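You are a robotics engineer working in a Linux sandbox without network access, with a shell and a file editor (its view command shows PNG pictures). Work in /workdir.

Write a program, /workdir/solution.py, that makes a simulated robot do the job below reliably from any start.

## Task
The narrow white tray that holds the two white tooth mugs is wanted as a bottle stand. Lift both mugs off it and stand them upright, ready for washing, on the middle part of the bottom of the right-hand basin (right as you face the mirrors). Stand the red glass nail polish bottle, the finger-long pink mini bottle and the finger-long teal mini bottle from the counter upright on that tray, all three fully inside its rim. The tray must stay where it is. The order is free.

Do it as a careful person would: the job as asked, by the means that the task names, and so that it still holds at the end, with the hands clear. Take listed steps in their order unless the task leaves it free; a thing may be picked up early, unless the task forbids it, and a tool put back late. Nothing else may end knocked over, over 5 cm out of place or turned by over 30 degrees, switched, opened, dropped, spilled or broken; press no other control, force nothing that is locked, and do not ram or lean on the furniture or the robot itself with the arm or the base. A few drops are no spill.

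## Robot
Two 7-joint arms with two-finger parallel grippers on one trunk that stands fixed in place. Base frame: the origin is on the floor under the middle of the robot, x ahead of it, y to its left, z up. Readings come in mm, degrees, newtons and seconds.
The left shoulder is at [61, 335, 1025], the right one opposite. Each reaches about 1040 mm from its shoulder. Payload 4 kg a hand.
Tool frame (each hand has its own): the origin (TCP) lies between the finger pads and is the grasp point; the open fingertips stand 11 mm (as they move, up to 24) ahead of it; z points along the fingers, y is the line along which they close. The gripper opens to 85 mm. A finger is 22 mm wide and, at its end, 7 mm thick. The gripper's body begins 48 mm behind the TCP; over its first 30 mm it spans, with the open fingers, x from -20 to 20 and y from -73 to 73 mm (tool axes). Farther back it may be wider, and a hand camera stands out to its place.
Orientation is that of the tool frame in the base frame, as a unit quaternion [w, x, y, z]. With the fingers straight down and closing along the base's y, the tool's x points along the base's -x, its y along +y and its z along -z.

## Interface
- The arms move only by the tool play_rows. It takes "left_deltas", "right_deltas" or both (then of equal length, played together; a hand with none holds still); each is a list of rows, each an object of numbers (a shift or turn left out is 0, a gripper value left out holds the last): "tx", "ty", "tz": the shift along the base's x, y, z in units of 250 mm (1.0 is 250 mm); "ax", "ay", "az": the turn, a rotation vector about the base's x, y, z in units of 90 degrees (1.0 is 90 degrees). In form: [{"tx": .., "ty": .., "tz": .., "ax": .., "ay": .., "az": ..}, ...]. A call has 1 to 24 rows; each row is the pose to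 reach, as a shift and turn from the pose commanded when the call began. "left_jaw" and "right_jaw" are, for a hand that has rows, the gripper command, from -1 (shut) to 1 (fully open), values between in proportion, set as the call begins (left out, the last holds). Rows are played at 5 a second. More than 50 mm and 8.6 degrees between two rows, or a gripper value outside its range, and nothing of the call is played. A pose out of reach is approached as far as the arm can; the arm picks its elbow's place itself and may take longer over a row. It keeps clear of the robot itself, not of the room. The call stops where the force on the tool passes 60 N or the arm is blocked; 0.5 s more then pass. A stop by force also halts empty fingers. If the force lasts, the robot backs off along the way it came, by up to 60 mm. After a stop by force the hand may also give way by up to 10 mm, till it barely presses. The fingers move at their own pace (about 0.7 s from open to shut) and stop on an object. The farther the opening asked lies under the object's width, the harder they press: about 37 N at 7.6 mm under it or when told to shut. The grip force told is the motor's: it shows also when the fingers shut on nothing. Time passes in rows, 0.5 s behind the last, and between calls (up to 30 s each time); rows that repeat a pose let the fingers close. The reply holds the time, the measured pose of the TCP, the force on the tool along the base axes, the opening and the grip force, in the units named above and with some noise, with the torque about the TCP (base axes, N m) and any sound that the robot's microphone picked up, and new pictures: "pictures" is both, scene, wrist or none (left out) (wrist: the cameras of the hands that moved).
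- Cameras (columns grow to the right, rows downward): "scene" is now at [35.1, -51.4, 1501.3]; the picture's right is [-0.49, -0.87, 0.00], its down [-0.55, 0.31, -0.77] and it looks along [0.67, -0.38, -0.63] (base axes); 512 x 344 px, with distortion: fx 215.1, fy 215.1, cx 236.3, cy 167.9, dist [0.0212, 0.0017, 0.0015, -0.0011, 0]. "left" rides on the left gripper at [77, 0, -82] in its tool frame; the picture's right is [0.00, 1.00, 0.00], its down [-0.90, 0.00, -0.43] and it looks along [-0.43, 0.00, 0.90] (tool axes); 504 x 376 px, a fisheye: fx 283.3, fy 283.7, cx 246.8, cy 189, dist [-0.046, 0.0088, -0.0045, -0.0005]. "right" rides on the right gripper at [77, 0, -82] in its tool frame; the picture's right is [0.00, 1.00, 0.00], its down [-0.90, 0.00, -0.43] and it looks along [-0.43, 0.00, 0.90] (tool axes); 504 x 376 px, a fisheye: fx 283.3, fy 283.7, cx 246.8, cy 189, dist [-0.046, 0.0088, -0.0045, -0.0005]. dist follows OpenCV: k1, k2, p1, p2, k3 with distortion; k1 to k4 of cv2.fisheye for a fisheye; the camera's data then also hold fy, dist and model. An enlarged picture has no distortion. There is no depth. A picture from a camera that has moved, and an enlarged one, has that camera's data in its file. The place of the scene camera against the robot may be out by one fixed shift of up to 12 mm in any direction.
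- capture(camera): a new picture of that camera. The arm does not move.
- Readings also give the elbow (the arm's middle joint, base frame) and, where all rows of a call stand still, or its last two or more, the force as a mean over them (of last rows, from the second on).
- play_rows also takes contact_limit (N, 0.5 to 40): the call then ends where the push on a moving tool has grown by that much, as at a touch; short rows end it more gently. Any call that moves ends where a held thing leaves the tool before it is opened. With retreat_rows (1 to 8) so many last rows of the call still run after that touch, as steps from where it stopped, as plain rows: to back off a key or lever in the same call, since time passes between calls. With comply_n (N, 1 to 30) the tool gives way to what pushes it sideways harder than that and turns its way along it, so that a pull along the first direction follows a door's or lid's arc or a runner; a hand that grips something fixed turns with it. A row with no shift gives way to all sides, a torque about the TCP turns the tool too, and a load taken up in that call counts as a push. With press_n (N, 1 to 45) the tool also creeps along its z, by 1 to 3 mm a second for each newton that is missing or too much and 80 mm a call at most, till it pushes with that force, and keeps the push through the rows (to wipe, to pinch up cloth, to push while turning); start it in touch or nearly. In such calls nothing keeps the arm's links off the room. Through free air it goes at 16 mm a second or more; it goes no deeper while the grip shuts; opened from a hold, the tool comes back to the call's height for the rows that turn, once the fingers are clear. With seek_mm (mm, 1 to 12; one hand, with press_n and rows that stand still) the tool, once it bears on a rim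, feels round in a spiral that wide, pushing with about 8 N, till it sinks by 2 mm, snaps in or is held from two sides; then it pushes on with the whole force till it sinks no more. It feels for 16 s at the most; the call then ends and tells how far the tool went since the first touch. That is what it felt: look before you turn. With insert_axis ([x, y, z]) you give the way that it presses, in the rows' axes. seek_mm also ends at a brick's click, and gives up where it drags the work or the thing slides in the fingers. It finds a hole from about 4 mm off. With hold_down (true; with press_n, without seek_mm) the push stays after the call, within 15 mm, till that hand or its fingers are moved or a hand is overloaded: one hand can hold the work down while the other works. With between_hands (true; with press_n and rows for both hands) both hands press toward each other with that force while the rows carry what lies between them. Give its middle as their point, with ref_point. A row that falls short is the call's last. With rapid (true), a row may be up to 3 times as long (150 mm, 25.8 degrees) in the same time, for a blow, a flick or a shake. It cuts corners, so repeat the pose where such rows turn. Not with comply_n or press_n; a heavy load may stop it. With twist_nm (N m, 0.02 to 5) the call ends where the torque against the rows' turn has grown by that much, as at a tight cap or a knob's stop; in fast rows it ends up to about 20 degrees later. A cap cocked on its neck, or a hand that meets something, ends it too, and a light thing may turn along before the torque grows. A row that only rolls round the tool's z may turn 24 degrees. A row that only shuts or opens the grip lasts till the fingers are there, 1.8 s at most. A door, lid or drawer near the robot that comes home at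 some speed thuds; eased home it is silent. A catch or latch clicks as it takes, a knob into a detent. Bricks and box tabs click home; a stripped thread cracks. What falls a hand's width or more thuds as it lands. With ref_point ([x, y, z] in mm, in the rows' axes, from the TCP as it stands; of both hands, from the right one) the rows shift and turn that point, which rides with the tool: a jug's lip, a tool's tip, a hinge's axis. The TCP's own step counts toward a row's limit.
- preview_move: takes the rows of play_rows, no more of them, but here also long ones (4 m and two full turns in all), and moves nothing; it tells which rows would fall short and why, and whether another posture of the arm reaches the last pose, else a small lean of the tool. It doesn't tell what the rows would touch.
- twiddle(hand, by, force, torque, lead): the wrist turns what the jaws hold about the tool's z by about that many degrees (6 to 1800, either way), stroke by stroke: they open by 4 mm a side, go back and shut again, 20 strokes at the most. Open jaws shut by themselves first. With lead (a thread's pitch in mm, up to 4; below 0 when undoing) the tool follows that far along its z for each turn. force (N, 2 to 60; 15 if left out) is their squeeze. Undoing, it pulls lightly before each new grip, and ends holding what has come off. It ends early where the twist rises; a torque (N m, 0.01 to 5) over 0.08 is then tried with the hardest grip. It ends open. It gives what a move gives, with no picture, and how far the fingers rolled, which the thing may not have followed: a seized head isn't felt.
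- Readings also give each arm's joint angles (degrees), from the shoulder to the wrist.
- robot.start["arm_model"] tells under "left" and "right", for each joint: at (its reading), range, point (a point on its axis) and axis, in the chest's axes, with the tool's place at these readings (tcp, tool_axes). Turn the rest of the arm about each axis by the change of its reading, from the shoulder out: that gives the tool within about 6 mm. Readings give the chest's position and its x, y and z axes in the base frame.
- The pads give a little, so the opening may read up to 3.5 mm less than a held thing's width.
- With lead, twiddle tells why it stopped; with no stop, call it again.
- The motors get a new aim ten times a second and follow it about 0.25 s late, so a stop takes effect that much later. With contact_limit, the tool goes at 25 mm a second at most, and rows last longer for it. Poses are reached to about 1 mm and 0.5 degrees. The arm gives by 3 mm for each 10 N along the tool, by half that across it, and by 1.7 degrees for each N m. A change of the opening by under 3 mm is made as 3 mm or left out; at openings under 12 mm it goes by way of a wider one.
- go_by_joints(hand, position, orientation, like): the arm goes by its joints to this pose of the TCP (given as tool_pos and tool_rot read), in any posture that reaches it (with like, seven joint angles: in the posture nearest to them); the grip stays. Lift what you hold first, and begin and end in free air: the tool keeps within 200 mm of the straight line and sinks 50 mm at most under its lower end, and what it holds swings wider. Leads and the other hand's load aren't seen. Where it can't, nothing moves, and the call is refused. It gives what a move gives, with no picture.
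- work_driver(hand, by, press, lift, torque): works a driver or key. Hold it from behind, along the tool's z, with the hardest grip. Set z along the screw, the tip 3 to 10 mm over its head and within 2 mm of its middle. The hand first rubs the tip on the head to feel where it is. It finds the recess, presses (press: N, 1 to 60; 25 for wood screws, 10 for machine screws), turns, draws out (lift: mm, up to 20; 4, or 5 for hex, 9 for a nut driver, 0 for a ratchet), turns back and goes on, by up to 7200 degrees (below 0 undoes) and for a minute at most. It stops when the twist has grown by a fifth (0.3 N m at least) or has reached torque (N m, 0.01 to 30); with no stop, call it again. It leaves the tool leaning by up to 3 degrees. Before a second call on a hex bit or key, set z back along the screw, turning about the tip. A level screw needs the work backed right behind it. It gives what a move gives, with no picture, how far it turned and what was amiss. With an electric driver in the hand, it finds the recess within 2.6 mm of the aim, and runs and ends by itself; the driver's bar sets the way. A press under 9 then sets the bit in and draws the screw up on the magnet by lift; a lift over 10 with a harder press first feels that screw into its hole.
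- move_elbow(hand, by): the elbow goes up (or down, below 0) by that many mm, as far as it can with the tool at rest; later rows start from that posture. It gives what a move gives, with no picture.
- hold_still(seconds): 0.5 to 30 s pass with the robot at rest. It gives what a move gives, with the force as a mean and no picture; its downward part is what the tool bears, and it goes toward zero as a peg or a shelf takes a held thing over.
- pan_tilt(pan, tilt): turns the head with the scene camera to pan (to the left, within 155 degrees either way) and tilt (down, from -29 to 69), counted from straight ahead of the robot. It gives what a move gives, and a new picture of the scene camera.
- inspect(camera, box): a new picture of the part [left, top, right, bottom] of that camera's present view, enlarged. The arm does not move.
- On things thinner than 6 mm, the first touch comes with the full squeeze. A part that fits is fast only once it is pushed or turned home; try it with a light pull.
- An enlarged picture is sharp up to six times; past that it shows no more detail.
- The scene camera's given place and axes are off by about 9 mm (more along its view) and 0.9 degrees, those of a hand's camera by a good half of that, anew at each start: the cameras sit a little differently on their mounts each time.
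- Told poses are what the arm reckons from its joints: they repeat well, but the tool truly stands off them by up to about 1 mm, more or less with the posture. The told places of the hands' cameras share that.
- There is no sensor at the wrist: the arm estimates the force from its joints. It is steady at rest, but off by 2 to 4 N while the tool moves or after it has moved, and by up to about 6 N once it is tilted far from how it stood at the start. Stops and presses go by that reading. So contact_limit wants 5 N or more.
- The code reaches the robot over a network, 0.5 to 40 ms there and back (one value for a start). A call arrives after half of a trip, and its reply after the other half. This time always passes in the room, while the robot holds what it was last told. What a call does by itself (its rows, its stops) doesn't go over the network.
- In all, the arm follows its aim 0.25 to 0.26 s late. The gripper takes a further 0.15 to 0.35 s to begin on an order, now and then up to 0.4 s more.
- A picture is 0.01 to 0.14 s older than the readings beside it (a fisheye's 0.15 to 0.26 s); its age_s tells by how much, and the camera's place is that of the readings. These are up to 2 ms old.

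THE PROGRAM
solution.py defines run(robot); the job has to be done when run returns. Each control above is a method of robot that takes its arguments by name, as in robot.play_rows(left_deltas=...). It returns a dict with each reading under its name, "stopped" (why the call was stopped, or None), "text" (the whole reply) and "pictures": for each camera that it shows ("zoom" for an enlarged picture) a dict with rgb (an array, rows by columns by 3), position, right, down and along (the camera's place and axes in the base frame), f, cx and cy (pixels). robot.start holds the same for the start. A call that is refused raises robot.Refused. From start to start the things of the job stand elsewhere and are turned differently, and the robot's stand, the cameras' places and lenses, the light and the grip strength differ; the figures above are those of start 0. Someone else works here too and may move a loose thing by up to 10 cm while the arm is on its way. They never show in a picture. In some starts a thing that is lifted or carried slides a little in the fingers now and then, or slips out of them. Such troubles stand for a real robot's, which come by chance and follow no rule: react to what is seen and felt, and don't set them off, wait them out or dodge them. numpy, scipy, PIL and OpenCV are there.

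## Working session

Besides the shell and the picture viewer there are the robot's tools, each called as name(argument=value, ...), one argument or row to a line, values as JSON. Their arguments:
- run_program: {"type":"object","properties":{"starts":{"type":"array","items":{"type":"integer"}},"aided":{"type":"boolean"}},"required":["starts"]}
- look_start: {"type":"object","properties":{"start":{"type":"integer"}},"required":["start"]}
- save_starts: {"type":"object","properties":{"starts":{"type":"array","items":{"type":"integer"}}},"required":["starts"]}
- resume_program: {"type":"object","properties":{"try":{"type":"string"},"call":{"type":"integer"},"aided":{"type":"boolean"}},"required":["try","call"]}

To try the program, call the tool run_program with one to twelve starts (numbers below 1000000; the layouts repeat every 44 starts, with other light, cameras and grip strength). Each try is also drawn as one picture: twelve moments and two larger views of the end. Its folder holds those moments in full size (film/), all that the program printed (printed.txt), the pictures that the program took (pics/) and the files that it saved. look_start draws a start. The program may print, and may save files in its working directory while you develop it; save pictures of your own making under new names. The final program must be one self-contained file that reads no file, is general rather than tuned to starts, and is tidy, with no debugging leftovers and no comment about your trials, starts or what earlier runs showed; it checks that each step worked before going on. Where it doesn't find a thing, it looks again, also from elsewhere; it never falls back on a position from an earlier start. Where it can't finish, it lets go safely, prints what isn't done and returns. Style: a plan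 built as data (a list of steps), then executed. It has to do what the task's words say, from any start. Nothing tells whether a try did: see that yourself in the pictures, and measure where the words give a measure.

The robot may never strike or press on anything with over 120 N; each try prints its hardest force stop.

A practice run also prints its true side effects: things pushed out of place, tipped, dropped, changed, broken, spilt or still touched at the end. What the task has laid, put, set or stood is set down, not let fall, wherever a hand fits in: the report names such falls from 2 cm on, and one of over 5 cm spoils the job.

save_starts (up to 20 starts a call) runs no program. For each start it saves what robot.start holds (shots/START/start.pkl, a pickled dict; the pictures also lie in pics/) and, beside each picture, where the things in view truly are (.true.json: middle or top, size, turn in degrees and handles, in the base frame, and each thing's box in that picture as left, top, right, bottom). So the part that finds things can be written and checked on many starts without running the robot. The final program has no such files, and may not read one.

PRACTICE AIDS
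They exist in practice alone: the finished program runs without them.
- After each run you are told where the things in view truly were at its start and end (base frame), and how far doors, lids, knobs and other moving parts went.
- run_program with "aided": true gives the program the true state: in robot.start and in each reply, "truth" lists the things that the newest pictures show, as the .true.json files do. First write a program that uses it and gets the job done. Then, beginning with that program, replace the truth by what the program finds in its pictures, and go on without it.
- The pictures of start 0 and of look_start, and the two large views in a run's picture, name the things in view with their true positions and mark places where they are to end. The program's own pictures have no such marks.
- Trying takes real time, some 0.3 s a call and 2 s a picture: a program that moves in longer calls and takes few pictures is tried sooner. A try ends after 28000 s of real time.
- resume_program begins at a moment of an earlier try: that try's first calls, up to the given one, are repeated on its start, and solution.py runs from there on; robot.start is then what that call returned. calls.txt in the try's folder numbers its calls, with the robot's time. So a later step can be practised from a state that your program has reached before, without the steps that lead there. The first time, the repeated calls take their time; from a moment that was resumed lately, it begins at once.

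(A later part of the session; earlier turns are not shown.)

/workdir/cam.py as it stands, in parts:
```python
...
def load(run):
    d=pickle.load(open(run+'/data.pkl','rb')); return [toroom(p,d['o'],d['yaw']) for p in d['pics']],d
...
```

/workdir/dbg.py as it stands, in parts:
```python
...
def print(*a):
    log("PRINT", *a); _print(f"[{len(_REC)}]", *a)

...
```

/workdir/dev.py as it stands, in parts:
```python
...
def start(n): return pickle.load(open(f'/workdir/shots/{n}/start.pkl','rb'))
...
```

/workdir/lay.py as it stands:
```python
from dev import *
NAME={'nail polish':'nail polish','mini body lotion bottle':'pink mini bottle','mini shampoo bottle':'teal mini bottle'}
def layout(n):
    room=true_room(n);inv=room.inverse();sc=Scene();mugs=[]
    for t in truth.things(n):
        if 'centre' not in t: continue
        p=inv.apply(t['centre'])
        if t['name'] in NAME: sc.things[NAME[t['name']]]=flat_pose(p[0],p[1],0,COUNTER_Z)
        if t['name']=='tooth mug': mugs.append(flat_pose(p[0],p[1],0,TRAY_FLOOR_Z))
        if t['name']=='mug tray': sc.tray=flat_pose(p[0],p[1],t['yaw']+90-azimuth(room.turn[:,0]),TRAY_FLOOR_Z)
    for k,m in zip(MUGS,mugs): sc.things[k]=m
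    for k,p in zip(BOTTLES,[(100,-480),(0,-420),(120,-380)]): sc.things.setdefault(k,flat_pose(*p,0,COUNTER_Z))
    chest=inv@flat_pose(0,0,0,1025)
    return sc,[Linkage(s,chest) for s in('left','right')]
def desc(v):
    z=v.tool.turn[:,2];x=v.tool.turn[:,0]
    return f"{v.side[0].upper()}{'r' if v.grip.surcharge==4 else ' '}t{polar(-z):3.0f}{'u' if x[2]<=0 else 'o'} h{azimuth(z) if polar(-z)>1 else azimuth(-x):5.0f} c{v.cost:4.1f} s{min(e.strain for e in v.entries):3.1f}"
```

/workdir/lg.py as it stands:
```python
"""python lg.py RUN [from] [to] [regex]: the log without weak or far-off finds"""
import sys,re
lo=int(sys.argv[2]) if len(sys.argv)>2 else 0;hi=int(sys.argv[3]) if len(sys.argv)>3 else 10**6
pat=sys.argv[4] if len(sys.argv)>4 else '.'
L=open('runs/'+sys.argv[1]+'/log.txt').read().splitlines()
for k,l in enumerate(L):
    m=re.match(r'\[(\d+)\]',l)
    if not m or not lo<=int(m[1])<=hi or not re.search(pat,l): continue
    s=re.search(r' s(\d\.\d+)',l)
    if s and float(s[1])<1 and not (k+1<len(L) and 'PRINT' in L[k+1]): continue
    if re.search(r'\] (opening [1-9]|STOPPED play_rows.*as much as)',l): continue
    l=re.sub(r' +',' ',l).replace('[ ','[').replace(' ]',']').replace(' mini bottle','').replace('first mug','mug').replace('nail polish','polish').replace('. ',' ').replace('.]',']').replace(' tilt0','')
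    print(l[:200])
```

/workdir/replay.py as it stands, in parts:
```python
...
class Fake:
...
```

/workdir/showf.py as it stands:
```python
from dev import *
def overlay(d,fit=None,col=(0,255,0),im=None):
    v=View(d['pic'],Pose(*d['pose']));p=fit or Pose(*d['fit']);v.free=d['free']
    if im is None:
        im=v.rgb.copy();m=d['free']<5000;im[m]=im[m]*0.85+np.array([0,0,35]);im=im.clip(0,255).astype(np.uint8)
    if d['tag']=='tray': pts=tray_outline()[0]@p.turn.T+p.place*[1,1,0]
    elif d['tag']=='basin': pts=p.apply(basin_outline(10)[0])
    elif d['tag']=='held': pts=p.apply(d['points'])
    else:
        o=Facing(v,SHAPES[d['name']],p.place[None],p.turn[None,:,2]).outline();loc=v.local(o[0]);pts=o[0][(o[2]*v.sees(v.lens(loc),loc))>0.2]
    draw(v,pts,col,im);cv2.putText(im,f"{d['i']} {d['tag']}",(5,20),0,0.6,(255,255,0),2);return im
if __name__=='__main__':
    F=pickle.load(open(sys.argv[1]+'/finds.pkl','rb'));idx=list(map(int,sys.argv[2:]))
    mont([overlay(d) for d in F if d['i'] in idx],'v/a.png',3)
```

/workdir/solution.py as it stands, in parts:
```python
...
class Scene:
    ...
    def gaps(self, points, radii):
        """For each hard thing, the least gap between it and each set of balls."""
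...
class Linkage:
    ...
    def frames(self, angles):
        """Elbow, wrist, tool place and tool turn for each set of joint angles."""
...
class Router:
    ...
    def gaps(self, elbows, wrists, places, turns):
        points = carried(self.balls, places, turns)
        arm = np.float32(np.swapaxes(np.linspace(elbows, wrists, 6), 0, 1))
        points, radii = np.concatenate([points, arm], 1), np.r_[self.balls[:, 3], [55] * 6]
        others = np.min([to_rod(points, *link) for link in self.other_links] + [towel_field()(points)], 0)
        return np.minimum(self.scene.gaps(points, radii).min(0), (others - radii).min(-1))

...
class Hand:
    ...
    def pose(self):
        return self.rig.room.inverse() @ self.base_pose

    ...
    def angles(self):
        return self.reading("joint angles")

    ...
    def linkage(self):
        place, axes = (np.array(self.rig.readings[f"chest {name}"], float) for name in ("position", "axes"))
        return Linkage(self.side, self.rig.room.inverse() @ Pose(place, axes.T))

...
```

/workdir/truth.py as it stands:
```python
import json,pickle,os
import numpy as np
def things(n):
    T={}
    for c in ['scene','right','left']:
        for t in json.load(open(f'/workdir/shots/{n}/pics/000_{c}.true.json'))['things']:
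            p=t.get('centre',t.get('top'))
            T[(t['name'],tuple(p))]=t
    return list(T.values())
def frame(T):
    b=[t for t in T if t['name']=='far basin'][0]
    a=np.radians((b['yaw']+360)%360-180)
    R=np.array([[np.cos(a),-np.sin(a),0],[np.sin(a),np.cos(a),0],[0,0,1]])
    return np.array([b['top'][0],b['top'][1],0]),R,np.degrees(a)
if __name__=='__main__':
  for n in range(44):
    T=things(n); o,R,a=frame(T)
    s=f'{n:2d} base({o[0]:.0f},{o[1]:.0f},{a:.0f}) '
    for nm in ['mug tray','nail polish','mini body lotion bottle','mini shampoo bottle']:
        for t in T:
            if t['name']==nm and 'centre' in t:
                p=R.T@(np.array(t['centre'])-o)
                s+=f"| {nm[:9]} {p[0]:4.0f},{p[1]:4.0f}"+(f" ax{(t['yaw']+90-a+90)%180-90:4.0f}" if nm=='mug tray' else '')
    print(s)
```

```bash
cd /workdir && python lg.py 015_start0 118 300 | cut -c1-190 | head -90; python - <<'E'
import json,glob
t=json.load(open(sorted(glob.glob('shots/0/pics/*scene*.true.json'))[0]))
t=t['things'] if isinstance(t,dict) else t
for x in t:
    if any(k in x['name'] for k in ('polish','mini','mug')): print(x)
E
```

```text
[118] stand pink [245.2 112.2 929] e0.60 c1.00 s1.77 ERR [3.2 2.1 0]
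[122] stand pink [247.4 112.2 929] e0.63 c1.00 s1.81 ERR [5.4 2.2 0]
[122] tray [202.8 100.4 929] 28.88 0.63 ERR [3.8 3.4 0] yaw 0.9
[124] TAKE polish right sur0 t30o h0 c0.5 at[135.5 -368.8 866] empty[-32, 0, 56, -65, 0, 113] loaded[0, 0, 60, -45, 0, 138]
[127] stand polish [135.1 -371 813] e0.48 c0.66 s1.30 ERR [2.1 0.9 0]
[130] stand polish [134.7 -371.1 813] e0.48 c0.71 s1.34 ERR [1.7 0.8 0]
[132] opening 0.00 -> 27.60 F [1 -0.5 1.9] [135.3 -371.7 867]
[133] PRINT the fingers did not shut on the polish
[141] stand pink [244.1 111.6 929] e0.63 c0.99 s1.81 ERR [2.1 1.6 0]
[141] stand pink [243.9 111.5 929] e0.62 c0.99 s1.80 ERR [1.9 1.4 0]
[143] stand mug [-18.1 -53 827] e0.79 c1.00 s2.20 ERR [-1.1 1 0.5]
[143] stand mug [36.5 -119.9 827] e0.78 c0.96 s2.18 ERR [-0.6 1 0.5]
[143] stand mug [-2.1 1.2 827] e0.45 c1.00 s1.24 ERR [14.8 55.2 0.5]
[149] stand polish [127.3 -617 813] e0.56 c0.43 s1.25 ERR [-5.7 -246.1 0]
[149] stand polish [126.4 -616.8 813] e0.58 c0.43 s1.28 ERR [-6.6 -245.8 0]
[149] stand polish [135 -368.9 813] e0.65 c0.83 s1.71 ERR [1.9 2 0]
[149] stand teal [-74.6 -395.7 813] e0.64 c0.71 s1.60 ERR [1.4 2.3 0]
[153] stand pink [246.7 112.1 929] e0.64 c1.00 s1.85 ERR [4.7 2.1 0]
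[153] tray [202.3 99.8 929] 27.48 0.60 ERR [3.3 2.7 0] yaw -0.5
[153] SURVEY 24s {'pink m': [247.0, 112.0, 929.0, 0], 'first ': [-18.0, -53.0, 827.0, 0], 'second': [36.0, -120.0, 827.0, 0], 'nail p': [135.0, -369.0, 813.0, 0], 'teal m': [-75.0, -396.0, 8
[153] PLAN 3s [('teal m', 0.0, 9.0), ('nail p', -47.0, -9.0)]
[156] stand pink [247.1 112.2 929] e0.63 c1.00 s1.82 ERR [5.1 2.1 0]
[156] tray [203.1 99.4 929] 25.74 0.61 ERR [4 2.3 0] yaw -2.3
[157] TAKE teal right sur0 t38u h-30 c1.7 at[-74.6 -395.7 868] empty[-35, 20, 51, -69, 40, 102] loaded[0, 0, 60, 0, 0, 130]
[160] stand teal [-74.2 -398.1 813] e0.61 c0.99 s1.78 ERR [1.8 -0.2 0]
[163] stand teal [-73.5 -398.5 813] e0.57 c1.00 s1.73 ERR [2.5 -0.6 0]
[165] opening 0.00 -> 29.10 F [-0.2 -0.6 -1.5] [-73.7 -398.7 868.2]
[167] imprint 395 TRUE shift [2 -0.5 -1.3] tilt 0
[171] held teal n395 shift [0.5 0 0.2] swivel 0.0 q0.55 q0 0.42 w29.1 TRUE shift [2 -0.7 -1.4] tilt 0 (est 0.1)
[175] held teal n395 shift [-0.1 0 0.2] swivel 0.0 q0.49 q0 0.48 w29.1 TRUE shift [1.4 -0.8 -0.6] tilt 0 (est 0.1)
[179] held teal n395 shift [0 0 0.2] swivel 0.1 q0.42 q0 0.41 w29.1 TRUE shift [1.8 -0.6 -0.5] tilt 0 (est 0.1)
[179] LEAVE teal [199.2 107.5 929] right sur0 t38u h6 c2.5 at[199.2 107.5 984] empty[-40, -4, 51, -80, -8, 102] loaded[0, 0, 22, -77, -8, 121]
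[182] glide stopped in row 12 (right [-0 -0.6 8] F [1.9 -1 0] [9 66 -62 36 76 63 141]
[187] stand teal [199.9 107.5 929] e0.63 c1.00 s1.81 ERR [2.9 1.5 0]
[191] stand teal [199.9 107.2 929] e0.67 c0.99 s1.88 ERR [2.9 1.1 0]
[191] tray [198.9 98.4 929] 27.36 0.57 ERR [-0.1 1.4 0] yaw -0.6
[191] route right 2.0s None
[193] TAKE polish right sur0 t30o h40 c0.5 at[135 -368.9 866] empty[-25, -21, 56, -50, -42, 113] loaded[0, 0, 22, -83, -70, 85]
[196] stand polish [135.4 -368.2 813] e0.40 c0.81 s1.30 ERR [2.4 2.7 0]
[199] stand polish [134.5 -369.2 813] e0.61 c0.71 s1.55 ERR [1.4 1.7 0]
[201] opening 0.00 -> 26.80 F [1.1 -0.3 2.8] [134.8 -369.6 868]
[202] PRINT the fingers did not shut on the polish
[210] stand teal [197.4 107.2 929] e0.63 c0.98 s1.80 ERR [0.3 1.2 0]
[210] stand teal [197.5 107.3 929] e0.65 c0.97 s1.83 ERR [0.5 1.2 0]
[212] stand mug [-18.1 -52.8 827] e0.83 c1.00 s2.29 ERR [-1.2 1.2 0.5]
[212] stand mug [-2.1 1.5 827] e0.47 c1.00 s1.30 ERR [14.9 55.4 0.5]
[212] stand mug [36.3 -119.6 827] e0.77 c0.96 s2.14 ERR [-0.8 1.3 0.5]
[212] stand mug [-2.2 1.4 827] e0.42 c1.00 s1.17 ERR [14.7 55.3 0.5]
[218] stand polish [128.7 -617.9 813] e0.51 c0.43 s1.17 ERR [-2.3 -245.9 0]
[218] stand polish [126.9 -617.2 813] e0.58 c0.43 s1.28 ERR [-4.2 -245.3 0]
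[218] stand polish [132.7 -370.1 813] e0.65 c0.82 s1.71 ERR [1.7 1.8 0]
[236] stand pink [245.7 114.3 929] e0.46 c0.56 s1.19 ERR [3.7 4.2 0]
[239] stand teal [201 108.2 929] e0.65 c0.97 s1.83 ERR [3.9 2.2 0]
[239] stand pink [247.6 113 929] e0.47 c0.40 s1.07 ERR [5.6 3 0]
[239] tray [202.5 101.2 929] 28.96 0.58 ERR [3.5 4.1 0] yaw 1.0
[239] SURVEY 42s {'teal m': [201.0, 108.0, 929.0, 0], 'first ': [-18.0, -53.0, 827.0, 0], 'second': [36.0, -120.0, 827.0, 0], 'nail p': [133.0, -370.0, 813.0, 0], 'pink m': [248.0, 113.0, 92
[239] PLAN 0s [('nail p', -47.0, 9.0)]
[242] stand teal [201.3 108.4 929] e0.65 c0.95 s1.81 ERR [4.3 2.3 0]
[242] stand pink [247.6 113 929] e0.50 c0.40 s1.12 ERR [5.6 3 0]
[242] tray [202.8 101.9 929] 27.92 0.59 ERR [3.8 4.8 0] yaw -0.1
[244] TAKE polish right sur0 t30u h0 c0.5 at[132.7 -370.1 866] empty[-32, 0, 56, -65, 0, 113] loaded[0, 0, 60, -45, 0, 138]
[247] stand polish [132.2 -371.5 813] e0.49 c0.80 s1.44 ERR [1.2 0.5 0]
[250] stand polish [133.1 -371.4 813] e0.49 c0.83 s1.46 ERR [2.1 0.5 0]
[252] opening 0.00 -> 27.60 F [0.9 -0.9 1.9] [133.8 -371.5 867.6]
[253] PRINT the fingers did not shut on the polish
[261] stand teal [198.1 107.5 929] e0.64 c0.98 s1.82 ERR [1.1 1.4 0]
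[261] stand teal [198 107.5 929] e0.63 c0.98 s1.80 ERR [1 1.4 0]
[263] stand mug [-17.9 -52.8 827] e0.81 c1.00 s2.25 ERR [-0.9 1.1 0.5]
[263] stand mug [-2.1 1.5 827] e0.47 c1.00 s1.32 ERR [14.9 55.4 0.5]
[263] stand mug [36.7 -119.7 827] e0.80 c0.96 s2.23 ERR [-0.3 1.2 0.5]
[263] stand mug [-2.2 1.4 827] e0.42 c1.00 s1.18 ERR [14.8 55.3 0.5]
[269] stand polish [125.6 -618.4 813] e0.50 c0.43 s1.16 ERR [-3.4 -247.5 0]
[269] stand polish [125.8 -618.2 813] e0.56 c0.42 s1.24 ERR [-3.2 -247.3 0]
[269] stand polish [129.7 -370.7 813] e0.67 c0.79 s1.73 ERR [0.6 0.3 0]
[287] stand pink [244.3 111.9 929] e0.41 c0.55 s1.11 ERR [2.3 1.8 0]
[290] stand teal [201.2 108.1 929] e0.64 c0.95 s1.80 ERR [4.2 2 0]
[290] stand pink [247.7 112.8 929] e0.51 c0.40 s1.14 ERR [5.7 2.8 0]
[290] tray [199.9 100.2 929] 27.73 0.59 ERR [0.9 3.1 0] yaw -0.3
[290] SURVEY 47s {'teal m': [201.0, 108.0, 929.0, 0], 'first ': [-18.0, -53.0, 827.0, 0], 'second': [37.0, -120.0, 827.0, 0], 'nail p': [130.0, -371.0, 813.0, 0], 'pink m': [248.0, 113.0, 92
[290] PLAN 0s [('nail p', -47.0, -9.0)]
[293] stand teal [200.9 108.1 929] e0.64 c0.96 s1.80 ERR [3.9 2 0]
[293] stand pink [247.4 112.9 929] e0.48 c0.40 s1.10 ERR [5.4 2.9 0]
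[293] tray [202.3 101 929] 29.15 0.60 ERR [3.3 4 0] yaw 1.1
[293] route right 0.6s None
[293] route right 0.6s None
[293] route right 0.5s None
[293] route right 0.6s None
[295] TAKE polish right sur0 t30o h-30 c2.7 at[129.7 -370.7 866] empty[-28, 16, 56, -56, 32, 113] loaded[0, 0, 60, 0, 0, 130]
[298] stand polish [132.4 -371.1 813] e0.54 c0.79 s1.51 ERR [3.3 -0.2 0]
{'name': 'tooth mug', 'centre': [835.0, -82.0, 967.0], 'size': [60.0, 57.0, 75.0], 'yaw': 118.0, 'tilt': 0, 'foot_top_z': [929.0, 1004.0], 'box': [138, 150, 157, 173]}
{'name': 'tooth mug', 'centre': [894.0, -51.0, 967.0], 'size': [60.0, 57.0, 75.0], 'yaw': 118.0, 'tilt': 0, 'foot_top_z': [929.0, 1004.0], 'box': [127, 146, 143, 167]}
{'name': 'nail polish', 'centre': [799.0, -535.0, 848.0], 'size': [28.0, 28.0, 70.0], 'yaw': 161.0, 'tilt': 0, 'foot_top_z': [813.0, 883.0], 'box': [242, 151, 248, 164]}
{'name': 'mug tray', 'centre': [865.0, -66.0, 931.0], 'size': [78.0, 150.0, 12.0], 'yaw': 118.0, 'tilt': 0, 'foot_top_z': [925.0, 937.0], 'box': [128, 161, 162, 176]}
{'name': 'mini body lotion bottle', 'centre': [679.0, -569.0, 859.0], 'size': [30.0, 30.0, 92.0], 'yaw': 87.0, 'tilt': 0, 'foot_top_z': [813.0, 905.0], 'box': [260, 157, 267, 175]}
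{'name': 'mini shampoo bottle', 'centre': [590.0, -561.0, 859.0], 'size': [30.0, 30.0, 92.0], 'yaw': -130.0, 'tilt': 0, 'foot_top_z': [813.0, 905.0], 'box': [270, 167, 278, 186]}
```

```bash
cd /workdir && python lg.py 015_start1 0 260 | cut -c1-190 | head -110
```

```text
[0] camera [-2.7 -3.2 -4.3] 1.11
[0] camera [-1.3 -1.6 -6.9] 1.08
[0] vanity [607.1 -99.7 0] 1.38 0.63
[4] refit [-1.1 -19.5 0] -1.50 0.56
[4] room [606.4 -119.2 0] -0.12 TRUE at [5.5 4.2 827] yaw 180.0
[9] stand mug [167.7 110.7 929] e0.83 c1.00 s2.31 ERR [-1.7 -1.8 -0.5]
[9] stand mug [167.7 110.6 929] e0.84 c1.00 s2.34 ERR [-1.6 -1.9 -0.5]
[9] stand mug [233.6 100.9 929] e0.80 c0.63 s2.21 ERR [-2.7 -2.7 -0.5]
[9] stand mug [233.4 100.7 929] e0.81 c0.63 s2.25 ERR [-3 -3 -0.5]
[9] tray [197.6 105.4 929] -8.69 0.66 ERR [-3.8 -3.2 0] yaw -0.8
[9] tray [197.7 105.3 929] -8.35 0.63 ERR [-3.7 -3.3 0] yaw -0.5
[15] stand polish [119 -475.5 813] e0.63 c0.66 s1.56 ERR [-0.6 2.1 0]
[15] stand polish [119.4 -475.4 813] e0.58 c0.67 s1.47 ERR [-0.1 2.2 0]
[15] stand pink [-0.8 -521 813] e0.66 c0.93 s1.81 ERR [0.6 1.8 0]
[15] stand teal [25.6 -391.7 813] e0.68 c0.92 s1.83 ERR [0.2 2 0]
[15] SURVEY 12s {'first ': [168.0, 111.0, 929.0, 0], 'second': [233.0, 101.0, 929.0, 0], 'nail p': [119.0, -476.0, 813.0, 0], 'pink m': [-1.0, -521.0, 813.0, 0], 'teal m': [26.0, -392.0, 813
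[15] PLAN 7s [('first ', 38.0, -116.0), ('second', -18.0, -52.0), ('nail p', 47.0, 9.0), ('pink m', 0.0, -9.0), ('teal m', -47.0, 9.0)]
[16] route left 0.8s None
[18] TAKE mug left sur0 t30o h-10 c2.7 at[167.7 110.6 981] empty[-32, 6, 56, -122, 6, 76] loaded[0, 0, 22, -122, -26, 72]
[21] stand mug [168.7 110.9 929] e0.68 c1.00 s1.90 ERR [-0.7 -1.7 -0.5]
[24] stand mug [169.6 111.5 929] e0.53 c0.00 s0.50 ERR [0.3 -1 -0.5]
[24] PRINT the mug isn't where it was expected
[31] stand mug [168.4 110.4 929] e0.85 c1.00 s2.37 ERR [-1 -2.2 -0.5]
[31] stand mug [168.4 110.2 929] e0.85 c1.00 s2.36 ERR [-1 -2.3 -0.5]
[31] stand mug [234.5 100.6 929] e0.82 c0.59 s2.28 ERR [-1.9 -3.1 -0.5]
[31] stand mug [234.5 100.5 929] e0.85 c0.63 s2.35 ERR [-1.9 -3.2 -0.5]
[39] stand polish [119.5 -475.6 813] e0.60 c0.66 s1.49 ERR [-0.1 2 0]
[39] stand pink [-0.7 -521.2 813] e0.67 c0.94 s1.84 ERR [0.6 1.6 0]
[39] stand teal [25.6 -391.8 813] e0.67 c0.91 s1.82 ERR [0.2 1.9 0]
[39] SURVEY 16s {'first ': [168.0, 110.0, 929.0, 0], 'second': [234.0, 100.0, 929.0, 0], 'nail p': [119.0, -476.0, 813.0, 0], 'pink m': [-1.0, -521.0, 813.0, 0], 'teal m': [26.0, -392.0, 813
[39] PLAN 7s [('first ', 38.0, -116.0), ('second', -18.0, -52.0), ('nail p', 47.0, 9.0), ('pink m', 0.0, -9.0), ('teal m', -47.0, 9.0)]
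[40] route left 1.1s None
[40] route left 1.1s None
[40] route left 1.1s None
[42] TAKE mug left sur0 t30u h-10 c2.2 at[168.4 110.4 981] empty[-32, 6, 56, -64, 11, 113] loaded[0, 0, 60, -44, 8, 138]
[45] stand mug [170 113 929] e0.73 c1.00 s2.04 ERR [0.7 0.5 -0.5]
[48] stand mug [169.8 112.6 929] e0.73 c1.00 s2.02 ERR [0.5 0.1 -0.5]
[50] opening 0.00 -> 59.20 F [0.7 -1.4 -0.6] [169.5 112.5 981.3]
[52] imprint 345 TRUE shift [0.3 0.9 -0.4] tilt 0
[56] held mug n345 shift [0.2 0 0.2] swivel 0.0 q0.40 q0 0.36 w59.2 TRUE shift [-0.3 0.6 0.5] tilt 0 (est 0.3)
[60] held mug n345 shift [-0.4 0 0.4] swivel 0.0 q0.37 q0 0.35 w59.2 TRUE shift [0.5 0.5 -0.2] tilt 0 (est 0.2)
[64] held mug n345 shift [-0.4 0 0.3] swivel -0.0 q0.40 q0 0.39 w59.2 TRUE shift [0.8 0.9 0.1] tilt 0 (est 0.2)
[64] LEAVE mug [38 -116 827] left sur0 t30u h-40 c1.2 at[38 -116 879] empty[-12, 10, 63, -23, 20, 126] loaded[0, 0, 60, -34, 29, 138]
[67] glide stopped in row 12 (left h [0.2 0.4 6.2] F [-0.2 0.2 -1.3] [34 63 -33 48 43 48 155]
[72] stand mug [38.2 -114.9 827] e0.70 c1.00 s1.93 ERR [-0.6 -0.2 0.5]
[74] TAKE second mug left sur4 t36o h-47 c3.5 at[212 88.3 1004.8] empty[-26, 28, 53, -116, 28, 73] loaded[0, 0, 22, -122, -26, 72]
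[77] stand mug [234.6 101.4 929] e0.72 c1.00 s1.99 ERR [-1.7 -2.3 -0.5]
[80] stand mug [234.4 101.2 929] e0.62 c0.73 s1.73 ERR [-1.9 -2.4 -0.5]
[82] opening 0.00 -> 9.70 F [0 -1.1 0.9] [212.2 89.2 1004.6]
[84] imprint 358 TRUE shift [-0.7 -0.6 -1.3] tilt 1
[88] held second mug n358 shift [0.4 0 -0.2] swivel 0.6 q0.54 q0 0.52 w9.7 TRUE shift [0.4 -1.1 -0.4] tilt 1 (est 0.4)
[92] held second mug n358 shift [6.2 0 1.2] swivel 9.4 q0.35 q0 0.26 w8.8 TRUE shift [1.1 -1.7 1.2] tilt 4 (est 9.2)
[95] held second mug n358 shift [6 0 1.1] swivel 9.3 q0.38 q0 0.27 w8.8 TRUE shift [1.3 -0.8 1.8] tilt 5 (est 0.1)
[99] held second mug n358 shift [7.6 0 2.3] swivel 11.9 q0.36 q0 0.28 w8.8 TRUE shift [1.5 -1.1 1.3] tilt 5 (est 2.5)
[99] LEAVE second mug [-18 -52 827] left sur4 t27o h-115 c3.5 at[-37.3 -35.4 901.4] empty[12, 26, 58, 25, 53, 116] loaded[0, 0, 22, 44, 94, 91]
[102] glide stopped in row 10 (left h [0.2 -0.2 10.5] F [0.4 -0.5 -0.1] [25 62 -30 39 3 76 82]
[107] stand mug [2.1 -50.8 827] e0.12 c0.87 s0.32 ERR [17.5 -7 0.5]
[107] PRINT the second mug isn't where it was expected
[112] stand mug [-16.3 -43.3 827] e0.83 c1.00 s2.31 ERR [-0.9 0.6 0.5]
[112] stand mug [5.6 6.8 827] e0.42 c1.00 s1.17 ERR [21 50.7 0.5]
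[112] stand mug [37.6 -113.3 827] e0.78 c0.99 s2.16 ERR [-1.2 1.4 0.5]
[112] stand mug [5.3 6.3 827] e0.43 c1.00 s1.18 ERR [20.7 50.1 0.5]
[120] stand polish [119.1 -475.9 813] e0.62 c0.64 s1.52 ERR [-0.4 1.6 0]
[120] stand pink [-0.6 -521.5 813] e0.68 c0.94 s1.86 ERR [0.8 1.3 0]
[120] stand teal [25.6 -392.3 813] e0.66 c0.91 s1.80 ERR [0.2 1.5 0]
[120] SURVEY 15s {'first ': [-16.0, -43.0, 827.0, 0], 'second': [38.0, -113.0, 827.0, 0], 'nail p': [119.0, -476.0, 813.0, 0], 'pink m': [-1.0, -521.0, 813.0, 0], 'teal m': [26.0, -392.0, 81
[120] PLAN 5s [('nail p', 47.0, 9.0), ('pink m', 0.0, -9.0), ('teal m', -47.0, 9.0)]
[123] tray [203.2 108.9 929] -7.87 0.77 ERR [1.9 0.3 0] yaw 0.0
[125] TAKE polish right sur0 t38u h-90 c1.1 at[119.1 -475.9 866] empty[0, 19, 62, -90, 19, 82] loaded[0, 0, 95, -90, 0, 105]
[128] stand polish [117.7 -475.7 813] e0.69 c0.94 s1.87 ERR [-1.8 1.9 0]
[131] stand polish [119.6 -476.9 813] e0.58 c0.79 s1.57 ERR [0 0.6 0]
[133] opening 0.00 -> 25.50 F [-3.1 -1.1 3.3] [120.4 -477.5 867]
[134] PRINT the fingers did not shut on the polish
[141] stand mug [-16.7 -46.1 827] e0.81 c1.00 s2.24 ERR [-1.4 -2.2 0.5]
[141] stand mug [5 5.2 827] e0.42 c0.99 s1.16 ERR [20.4 49 0.5]
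[141] stand mug [36.9 -116.5 827] e0.77 c1.00 s2.15 ERR [-1.9 -1.8 0.5]
[147] stand polish [120.3 -474.8 813] e0.57 c0.71 s1.49 ERR [0.8 2.8 0]
[147] stand polish [120.1 -474.9 813] e0.60 c0.68 s1.51 ERR [0.6 2.7 0]
[147] stand pink [-0.5 -521.3 813] e0.70 c0.95 s1.90 ERR [0.8 1.6 0]
[147] stand teal [25.6 -391.9 813] e0.68 c0.90 s1.81 ERR [0.2 1.9 0]
[147] SURVEY 12s {'first ': [-17.0, -46.0, 827.0, 0], 'second': [37.0, -117.0, 827.0, 0], 'nail p': [120.0, -475.0, 813.0, 0], 'pink m': [-1.0, -521.0, 813.0, 0], 'teal m': [26.0, -392.0, 81
[147] PLAN 5s [('pink m', 47.0, -9.0), ('nail p', -47.0, 9.0), ('teal m', 0.0, 0.0)]
[151] tray [203.6 109.6 929] -7.84 0.70 ERR [2.3 1 0] yaw 0.0
[153] TAKE pink right sur0 t38u h-60 c0.5 at[-0.5 -521.3 868] empty[-20, 35, 51, -40, 69, 102] loaded[0, 0, 60, 0, 0, 130]
[156] stand pink [-2.7 -522.2 813] e0.52 c0.99 s1.64 ERR [-1.3 0.7 0]
[159] stand pink [-1.2 -523.6 813] e0.47 c0.96 s1.54 ERR [0.2 -0.8 0]
[161] opening 0.00 -> 29.70 F [-2.2 1.2 2.2] [-1.6 -523.9 868.1]
[163] imprint 400 TRUE shift [0.4 -0.7 -0.2] tilt 0
[167] held pink n400 shift [-0.1 0 0.2] swivel 0.0 q0.59 q0 0.58 w29.7 TRUE shift [0.3 -0.3 -0.5] tilt 0 (est 0.3)
[171] held pink n400 shift [-0.1 0 -0] swivel -0.1 q0.41 q0 0.40 w29.7 TRUE shift [0.9 -0.8 -0.6] tilt 0 (est 0.1)
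[175] held pink n400 shift [0.4 0 0] swivel 0.0 q0.47 q0 0.41 w29.7 TRUE shift [1.5 -0.7 -0.3] tilt 0 (est 0.3)
[175] LEAVE pink [248.9 94.3 929] right sur0 t38u h2 c2.4 at[248.9 94.3 984] empty[-40, -2, 51, -80, -3, 102] loaded[0, 0, 22, -122, 26, 72]
[178] glide stopped in row 12 (right [0.2 -0.7 7.2] F [-0.5 -0.9 1] [14 66 -59 33 77 66 136]
[183] stand pink [247.4 93 929] e0.54 c0.99 s1.68 ERR [-1 -0.7 0]
[187] stand pink [246.9 92.6 929] e0.56 c0.95 s1.68 ERR [-1.5 -1.1 0]
[187] tray [202.8 107 929] -8.49 0.66 ERR [1.4 -1.6 0] yaw -0.6
[189] TAKE polish right sur0 t30o h-80 c0.5 at[120.1 -474.9 866] empty[-6, 32, 56, -11, 64, 113] loaded[0, 0, 22, -19, 107, 85]
[192] stand polish [121.2 -478 813] e0.54 c0.78 s1.49 ERR [1.6 -0.4 0]
[195] stand polish [120.1 -478.8 813] e0.41 c0.71 s1.24 ERR [0.6 -1.3 0]
[197] opening 0.00 -> 26.80 F [-1.9 -0.1 0.9] [119.7 -479.2 865.8]
[198] PRINT the fingers did not shut on the polish
[206] stand pink [248.8 96.9 929] e0.65 c0.97 s1.83 ERR [0.4 3.2 0]
[206] stand pink [249.2 97.1 929] e0.65 c0.98 s1.84 ERR [0.9 3.4 0]
[208] stand mug [-14.9 -42.2 827] e0.81 c0.98 s2.25 ERR [0.5 1.7 0.5]
[208] stand mug [8 9 827] e0.46 c1.00 s1.27 ERR [23.4 52.8 0.5]
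[208] stand mug [39.4 -112 827] e0.79 c1.00 s2.18 ERR [0.6 2.7 0.5]
[208] stand mug [7.7 8.3 827] e0.44 c1.00 s1.22 ERR [23 52.1 0.5]
[214] stand polish [119.9 -478.9 813] e0.52 c0.78 s1.46 ERR [1.3 -1.3 0]
[214] stand teal [25.4 -395.9 813] e0.64 c0.89 s1.75 ERR [0.1 -2.1 0]
[218] stand pink [248.6 94.9 929] e0.63 c1.00 s1.83 ERR [0.3 1.2 0]
```

```bash
cd /workdir && export OMP_NUM_THREADS=1 OPENBLAS_NUM_THREADS=1 && cat lay2.py dev.py | head -120; cat > rnone.py <<'E'
"""python rnone.py RUN LAST: replay and explain failed routes"""
import sys,types,pickle,numpy as np
from replay import Fake,End
run,last=sys.argv[1],int(sys.argv[2])
m=types.ModuleType('sol');sys.modules['sol']=m;G=m.__dict__
exec(compile(open(run+'/solution.py').read(),'sol','exec'),G);G['_ECHO']=True;G['_print']=lambda *a:None
R=G['Router'];old=R.route
def route(s,start,goals):
    r=old(s,start,goals)
    if r is None:
        print(len(G['_REC']),'NONE',s.linkage.side,'loaded' if s.load is not None else 'empty',start.pose.place,start.angles.round(),'gap',s.gaps(*s.linkage.frames(start.angles[None])) if s.other_links else '')
        for g in goals[:3]: print('    goal',g.pose.place,g.angles.round(),s.gaps(*s.linkage.frames(g.angles[None])))
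    return r
R.route=route
try: G['run'](Fake(run,last))
except End: pass
E
python rnone.py runs/015_start1 42; python rnone.py runs/015_start0 296
```

```text
from lay import *
def show(n,mugs=False):
    sc,L=layout(n);t=time.time();steps=make_plan(L,sc);dt=time.time()-t;out=[]
    for s in steps:
        if s.action!='leave': continue
        spot=s.target(sc);k=0
        for c,a,b in ways_to_bring(L,sc,s.name,spot):
            l=L[a.side=='right'];o=L[a.side=='left']
            links=[(o.mount.place,o.mount.place+UP,55)]
            r=Router(l,sc.moved(s.name),loaded_balls(SHAPES[s.name],a.grip),links,a.grip.held).route(a.exit,b.entries)
            if r or k>4: break
            k+=1
        sup=f's{spot.place[0]-LEDGE_FRONT_U:.0f}' if s.on_tray and spot.place[0]<160 else ''
        out.append(s.name[0]+(f'{s.spot.place[0]:.0f},{s.spot.place[1]:.0f}{sup}' if s.on_tray else '' if s.name in MUGS else 'rly')+' '+(desc(a)[:6]+f':{a.cost:.0f}>{b.cost:.0f}').replace(' ','')+'!'*k+(f'/{len(r)}' if r else 'NOROUTE'))
        sc=sc.moved(s.name,spot)
    print(n,f'{dt:.0f}s','' if all(in_place(sc,k) for k in SHAPES) else 'FAIL',' | '.join(out),flush=True)
if __name__=='__main__':
    for n in map(int,sys.argv[1:]): show(n)
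import os,glob,pickle,sys,time,json
import numpy as np
np.set_printoptions(precision=2,suppress=True,linewidth=170)
exec(''.join(open(f).read() for f in sorted(glob.glob('/workdir/src/[a-y]_*.py'))))
import truth
from mont import mont
def tpose(s,h):
    q=s[h+'_tool_rot'];return Pose(np.array(s[h+'_tool_pos']),Rotation.from_quat([*q[1:],q[0]]).as_matrix())
def start(n): return pickle.load(open(f'/workdir/shots/{n}/start.pkl','rb'))
def true_room(n):
    o,R,a=truth.frame(truth.things(n));return Pose(o,R)
def draw(view,pts,col=(0,255,0),im=None,k=1):
    if im is None: im=cv2.resize(view.rgb.astype(np.uint8),None,fx=k,fy=k,interpolation=cv2.INTER_CUBIC)
    for p in view.project(np.reshape(pts,(-1,3))): cv2.circle(im,(int(round((p[0]+.5)*k-.5)),int(round((p[1]+.5)*k-.5))),1,col,-1)
    return im
def runviews(run,err=None,i0=0):
    d=pickle.load(open(run+'/data.pkl','rb'));room=flat_pose(d['o'][0],d['o'][1],d['yaw'])
    p=d['pics'][i0];h=p['cam']
    if err is None:
        err,q=camera_error(View(p,tpose(p['state'],h).inverse()@View.told_pose(p)),p['state'][h+'_gripper_width']);print('cal',err.place,to_vector(err.turn),q)
    return [View(p,room.inverse()@View.told_pose(p)@(err if p['cam']==h else flat_pose(0,0))) for p in d['pics']],d,room
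16 NONE left empty [-310.6  744.9 1149.4] [ -5.  12.  60.  79. -11.  94. -78.] gap [45.]
    goal [  45.7  116.2 1057.3] [  35.   33.    0.   67. -165.  -53.  149.] [45.]
    goal [  45.7  116.2 1057.3] [  26.   33.  -16.   67. -153.  -56.  142.] [45.]
    goal [  45.7  116.2 1057.3] [  18.   35.  -31.   67. -142.  -59.  136.] [45.]
40 NONE left empty [-303.   739.2 1149.8] [ -92.   16.  -58.   76.   14.   95. -104.] gap [45.]
    goal [ 104.3  121.7 1093.6] [  31.   40.   -0.   48. -169.  -64.  -23.] [45.]
    goal [ 104.3  121.7 1093.6] [  26.   40.  -14.   48. -158.  -66.  -28.] [45.]
    goal [ 104.3  121.7 1093.6] [  21.   41.  -27.   48. -147.  -68.  -33.] [45.]
40 NONE left empty [-303.   739.2 1149.8] [ -92.   16.  -58.   76.   14.   95. -104.] gap [45.]
    goal [ 107.3  132.6 1093.6] [ 39.  40.  28.  51. 161. -62.   3.] [42.1]
    goal [ 107.3  132.6 1093.6] [  21.   38.  -14.   51. -165.  -62.  -14.] [42.1]
    goal [ 107.3  132.6 1093.6] [  16.   40.  -28.   51. -153.  -64.  -19.] [42.1]
40 NONE left empty [-303.   739.2 1149.8] [ -92.   16.  -58.   76.   14.   95. -104.] gap [45.]
    goal [ 103.4  110.4 1093.6] [  34.   43.    0.   42. -163.  -71.  -36.] [45.]
    goal [ 103.4  110.4 1093.6] [  30.   43.  -13.   42. -152.  -72.  -40.] [45.]
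    goal [ 103.4  110.4 1093.6] [  26.   44.  -25.   42. -142.  -74.  -44.] [45.]
191 NONE right empty [  96.3   99.2 1095.9] [ 11.  48. -47.  44.  56.  73. 136.] gap [45.]
    goal [  70.  -368.9  978.6] [ -6.  41.  29.  71. 138. -49.  46.] [45.]
    goal [  70.  -368.9  978.6] [-13.  39.  15.  71. 151. -45.  39.] [45.]
    goal [  70.  -368.9  978.6] [-21.  39.  -0.  71. 165. -43.  30.] [45.]
293 NONE right loaded [  46.7 -440.3  950.5] [-35.  54.  -0.  45. 150. -74.  82.] gap 
    goal [ 104.3   82.  1112.3] [  26.   50.   -0.   25. -162.  -81.  -36.] [45.]
    goal [ 104.3   82.  1112.3] [  24.   50.  -11.   25. -152.  -82.  -39.] [45.]
    goal [ 104.3   82.  1112.3] [  22.   50.  -23.   25. -142.  -83.  -41.] [45.]
293 NONE right loaded [  46.7 -440.3  950.5] [-35.  54.  -0.  45. 150. -74.  82.] gap 
    goal [ 103.2   71.2 1112.3] [  23.   44.   -0.   35. -168.  -73.  -25.] [45.]
    goal [ 103.2   71.2 1112.3] [  20.   45.  -12.   35. -157.  -74.  -29.] [45.]
    goal [ 103.2   71.2 1112.3] [  16.   46.  -24.   35. -147.  -75.  -32.] [45.]
293 NONE right loaded [  60.1 -453.6  950.5] [-36.  65.  -0.  21. 150. -91.  84.] gap 
    goal [ 104.3   82.  1112.3] [  26.   50.   -0.   25. -162.  -81.  -36.] [45.]
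    goal [ 104.3   82.  1112.3] [  24.   50.  -11.   25. -152.  -82.  -39.] [45.]
    goal [ 104.3   82.  1112.3] [  22.   50.  -23.   25. -142.  -83.  -41.] [45.]
293 NONE right loaded [  60.1 -453.6  950.5] [-36.  65.  -0.  21. 150. -91.  84.] gap 
    goal [ 103.2   71.2 1112.3] [  23.   44.   -0.   35. -168.  -73.  -25.] [45.]
    goal [ 103.2   71.2 1112.3] [  20.   45.  -12.   35. -157.  -74.  -29.] [45.]
    goal [ 103.2   71.2 1112.3] [  16.   46.  -24.   35. -147.  -75.  -32.] [45.]
```

```bash
cd /workdir && export OMP_NUM_THREADS=1 OPENBLAS_NUM_THREADS=1 && python lg.py 015_start1 260 700 'polish|PRINT' | cut -c1-170 | grep -v "stand polish \[1[12].*ERR \[-\?[0-3]" | head -40; python showf.py runs/015_start1 24 80 84 92 99 107
```

```text
[273] held polish n334 shift [-0.6 0 0.1] swivel -0.1 q0.40 q0 0.31 w15.6 TRUE shift [-3.6 0.4 5.7] tilt 2 (est 0.2)
[277] held polish n334 shift [-1.5 0 -1] swivel -0.7 q0.20 q0 0.14 w15.6 TRUE shift [-5.1 1 6.3] tilt 2 (est 0.8)
[281] held polish n334 shift [-2.8 0 1.1] swivel -1.9 q0.23 q0 0.15 w15.6 TRUE shift [-5.1 0.1 6.5] tilt 2 (est 1.6)
[281] LEAVE polish [158.4 124.9 929] right sur0 t30o h42 c1.5 at[158.4 124.9 982] empty[-42, -38, 33, -132, -38, 53] loaded[0, 0, 22, -122, 26, 72]
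[284] PRINT the polish met something 8 mm above its place
[289] held polish n334 shift [-2.8 0 0.8] swivel -2.8 q0.21 q0 0.14 w15.6 TRUE shift [-5 0.3 6.6] tilt 2 (est 3.4)
[292] held polish n334 shift [-1.3 0 -0] swivel -1.8 q0.29 q0 0.25 w15.6 TRUE shift [-4.7 0.4 6.6] tilt 2 (est 1.9)
[296] held polish n334 shift [-1.1 0 -0.3] swivel -1.8 q0.28 q0 0.25 w15.6 TRUE shift [-4.8 -0.1 6.2] tilt 2 (est 1.6)
[296] LEAVE polish [-10 65 827] right sur0 t30o h-60 c0.7 at[-10 65 880] empty[-16, 28, 56, -32, 56, 113] loaded[0, 0, 60, 0, 0, 130]
[304] stand polish [-9.1 65.4 827] e0.56 c0.63 s1.42 ERR [1.5 -0.8 1]
[312] stand polish [-9.7 68 827] e0.60 c0.53 s1.40 ERR [0.8 1.9 1]
[329] TAKE polish left sur0 t30o h-100 c0.5 at[-9.7 68 880] empty[6, 32, 56, 11, 64, 113] loaded[0, 0, 60, 8, 44, 138]
[332] stand polish [-13 63.8 827] e0.45 c0.68 s1.27 ERR [-2.4 -2.3 1]
[337] TAKE polish left sur0 t30o h-80 c0.4 at[1.5 69.7 880] empty[-6, 32, 56, -11, 64, 113] loaded[0, 0, 60, -8, 44, 138]
[340] stand polish [-12.8 63.5 827] e0.47 c0.62 s1.27 ERR [-2.2 -2.7 1]
[341] TAKE polish left sur0 t30o h-110 c0.5 at[-12.8 63.5 880] empty[11, 31, 56, 22, 61, 113] loaded[0, 0, 60, 15, 42, 138]
[344] stand polish [-13.3 64.4 827] e0.54 c0.74 s1.47 ERR [-2.7 -1.8 1]
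[347] stand polish [2.4 67.8 827] e0.25 c0.61 s0.90 ERR [13 1.7 1]
[347] PRINT the polish can't be got at
[356] stand polish [-11.9 66.8 827] e0.69 c0.56 s1.57 ERR [-1.3 0.6 1]
[374] TAKE polish left sur0 t30o h-110 c0.5 at[-11.9 66.8 880] empty[11, 31, 56, 22, 61, 113] loaded[0, 0, 60, 0, 0, 130]
[377] stand polish [-13.2 63.9 827] e0.40 c0.77 s1.27 ERR [-2.6 -2.3 1]
[384] TAKE polish right sur0 t30u h-70 c1.1 at[0.3 66.4 880] empty[-5, 14, 63, -10, 29, 126] loaded[0, 0, 60, 0, 0, 130]
[387] stand polish [-11.9 67.5 827] e0.71 c0.55 s1.58 ERR [-1.3 1.4 1]
[389] TAKE polish left sur0 t30o h-110 c0.5 at[-11.9 67.5 880] empty[11, 31, 56, 22, 61, 113] loaded[0, 0, 60, 0, 0, 130]
[392] stand polish [-13.4 64 827] e0.41 c0.77 s1.28 ERR [-2.8 -2.1 1]
[395] stand polish [0.3 66 827] e0.19 c0.71 s0.88 ERR [10.9 -0.2 1]
[395] PRINT the polish can't be got at
[397] PRINT Not in place: polish, teal
```

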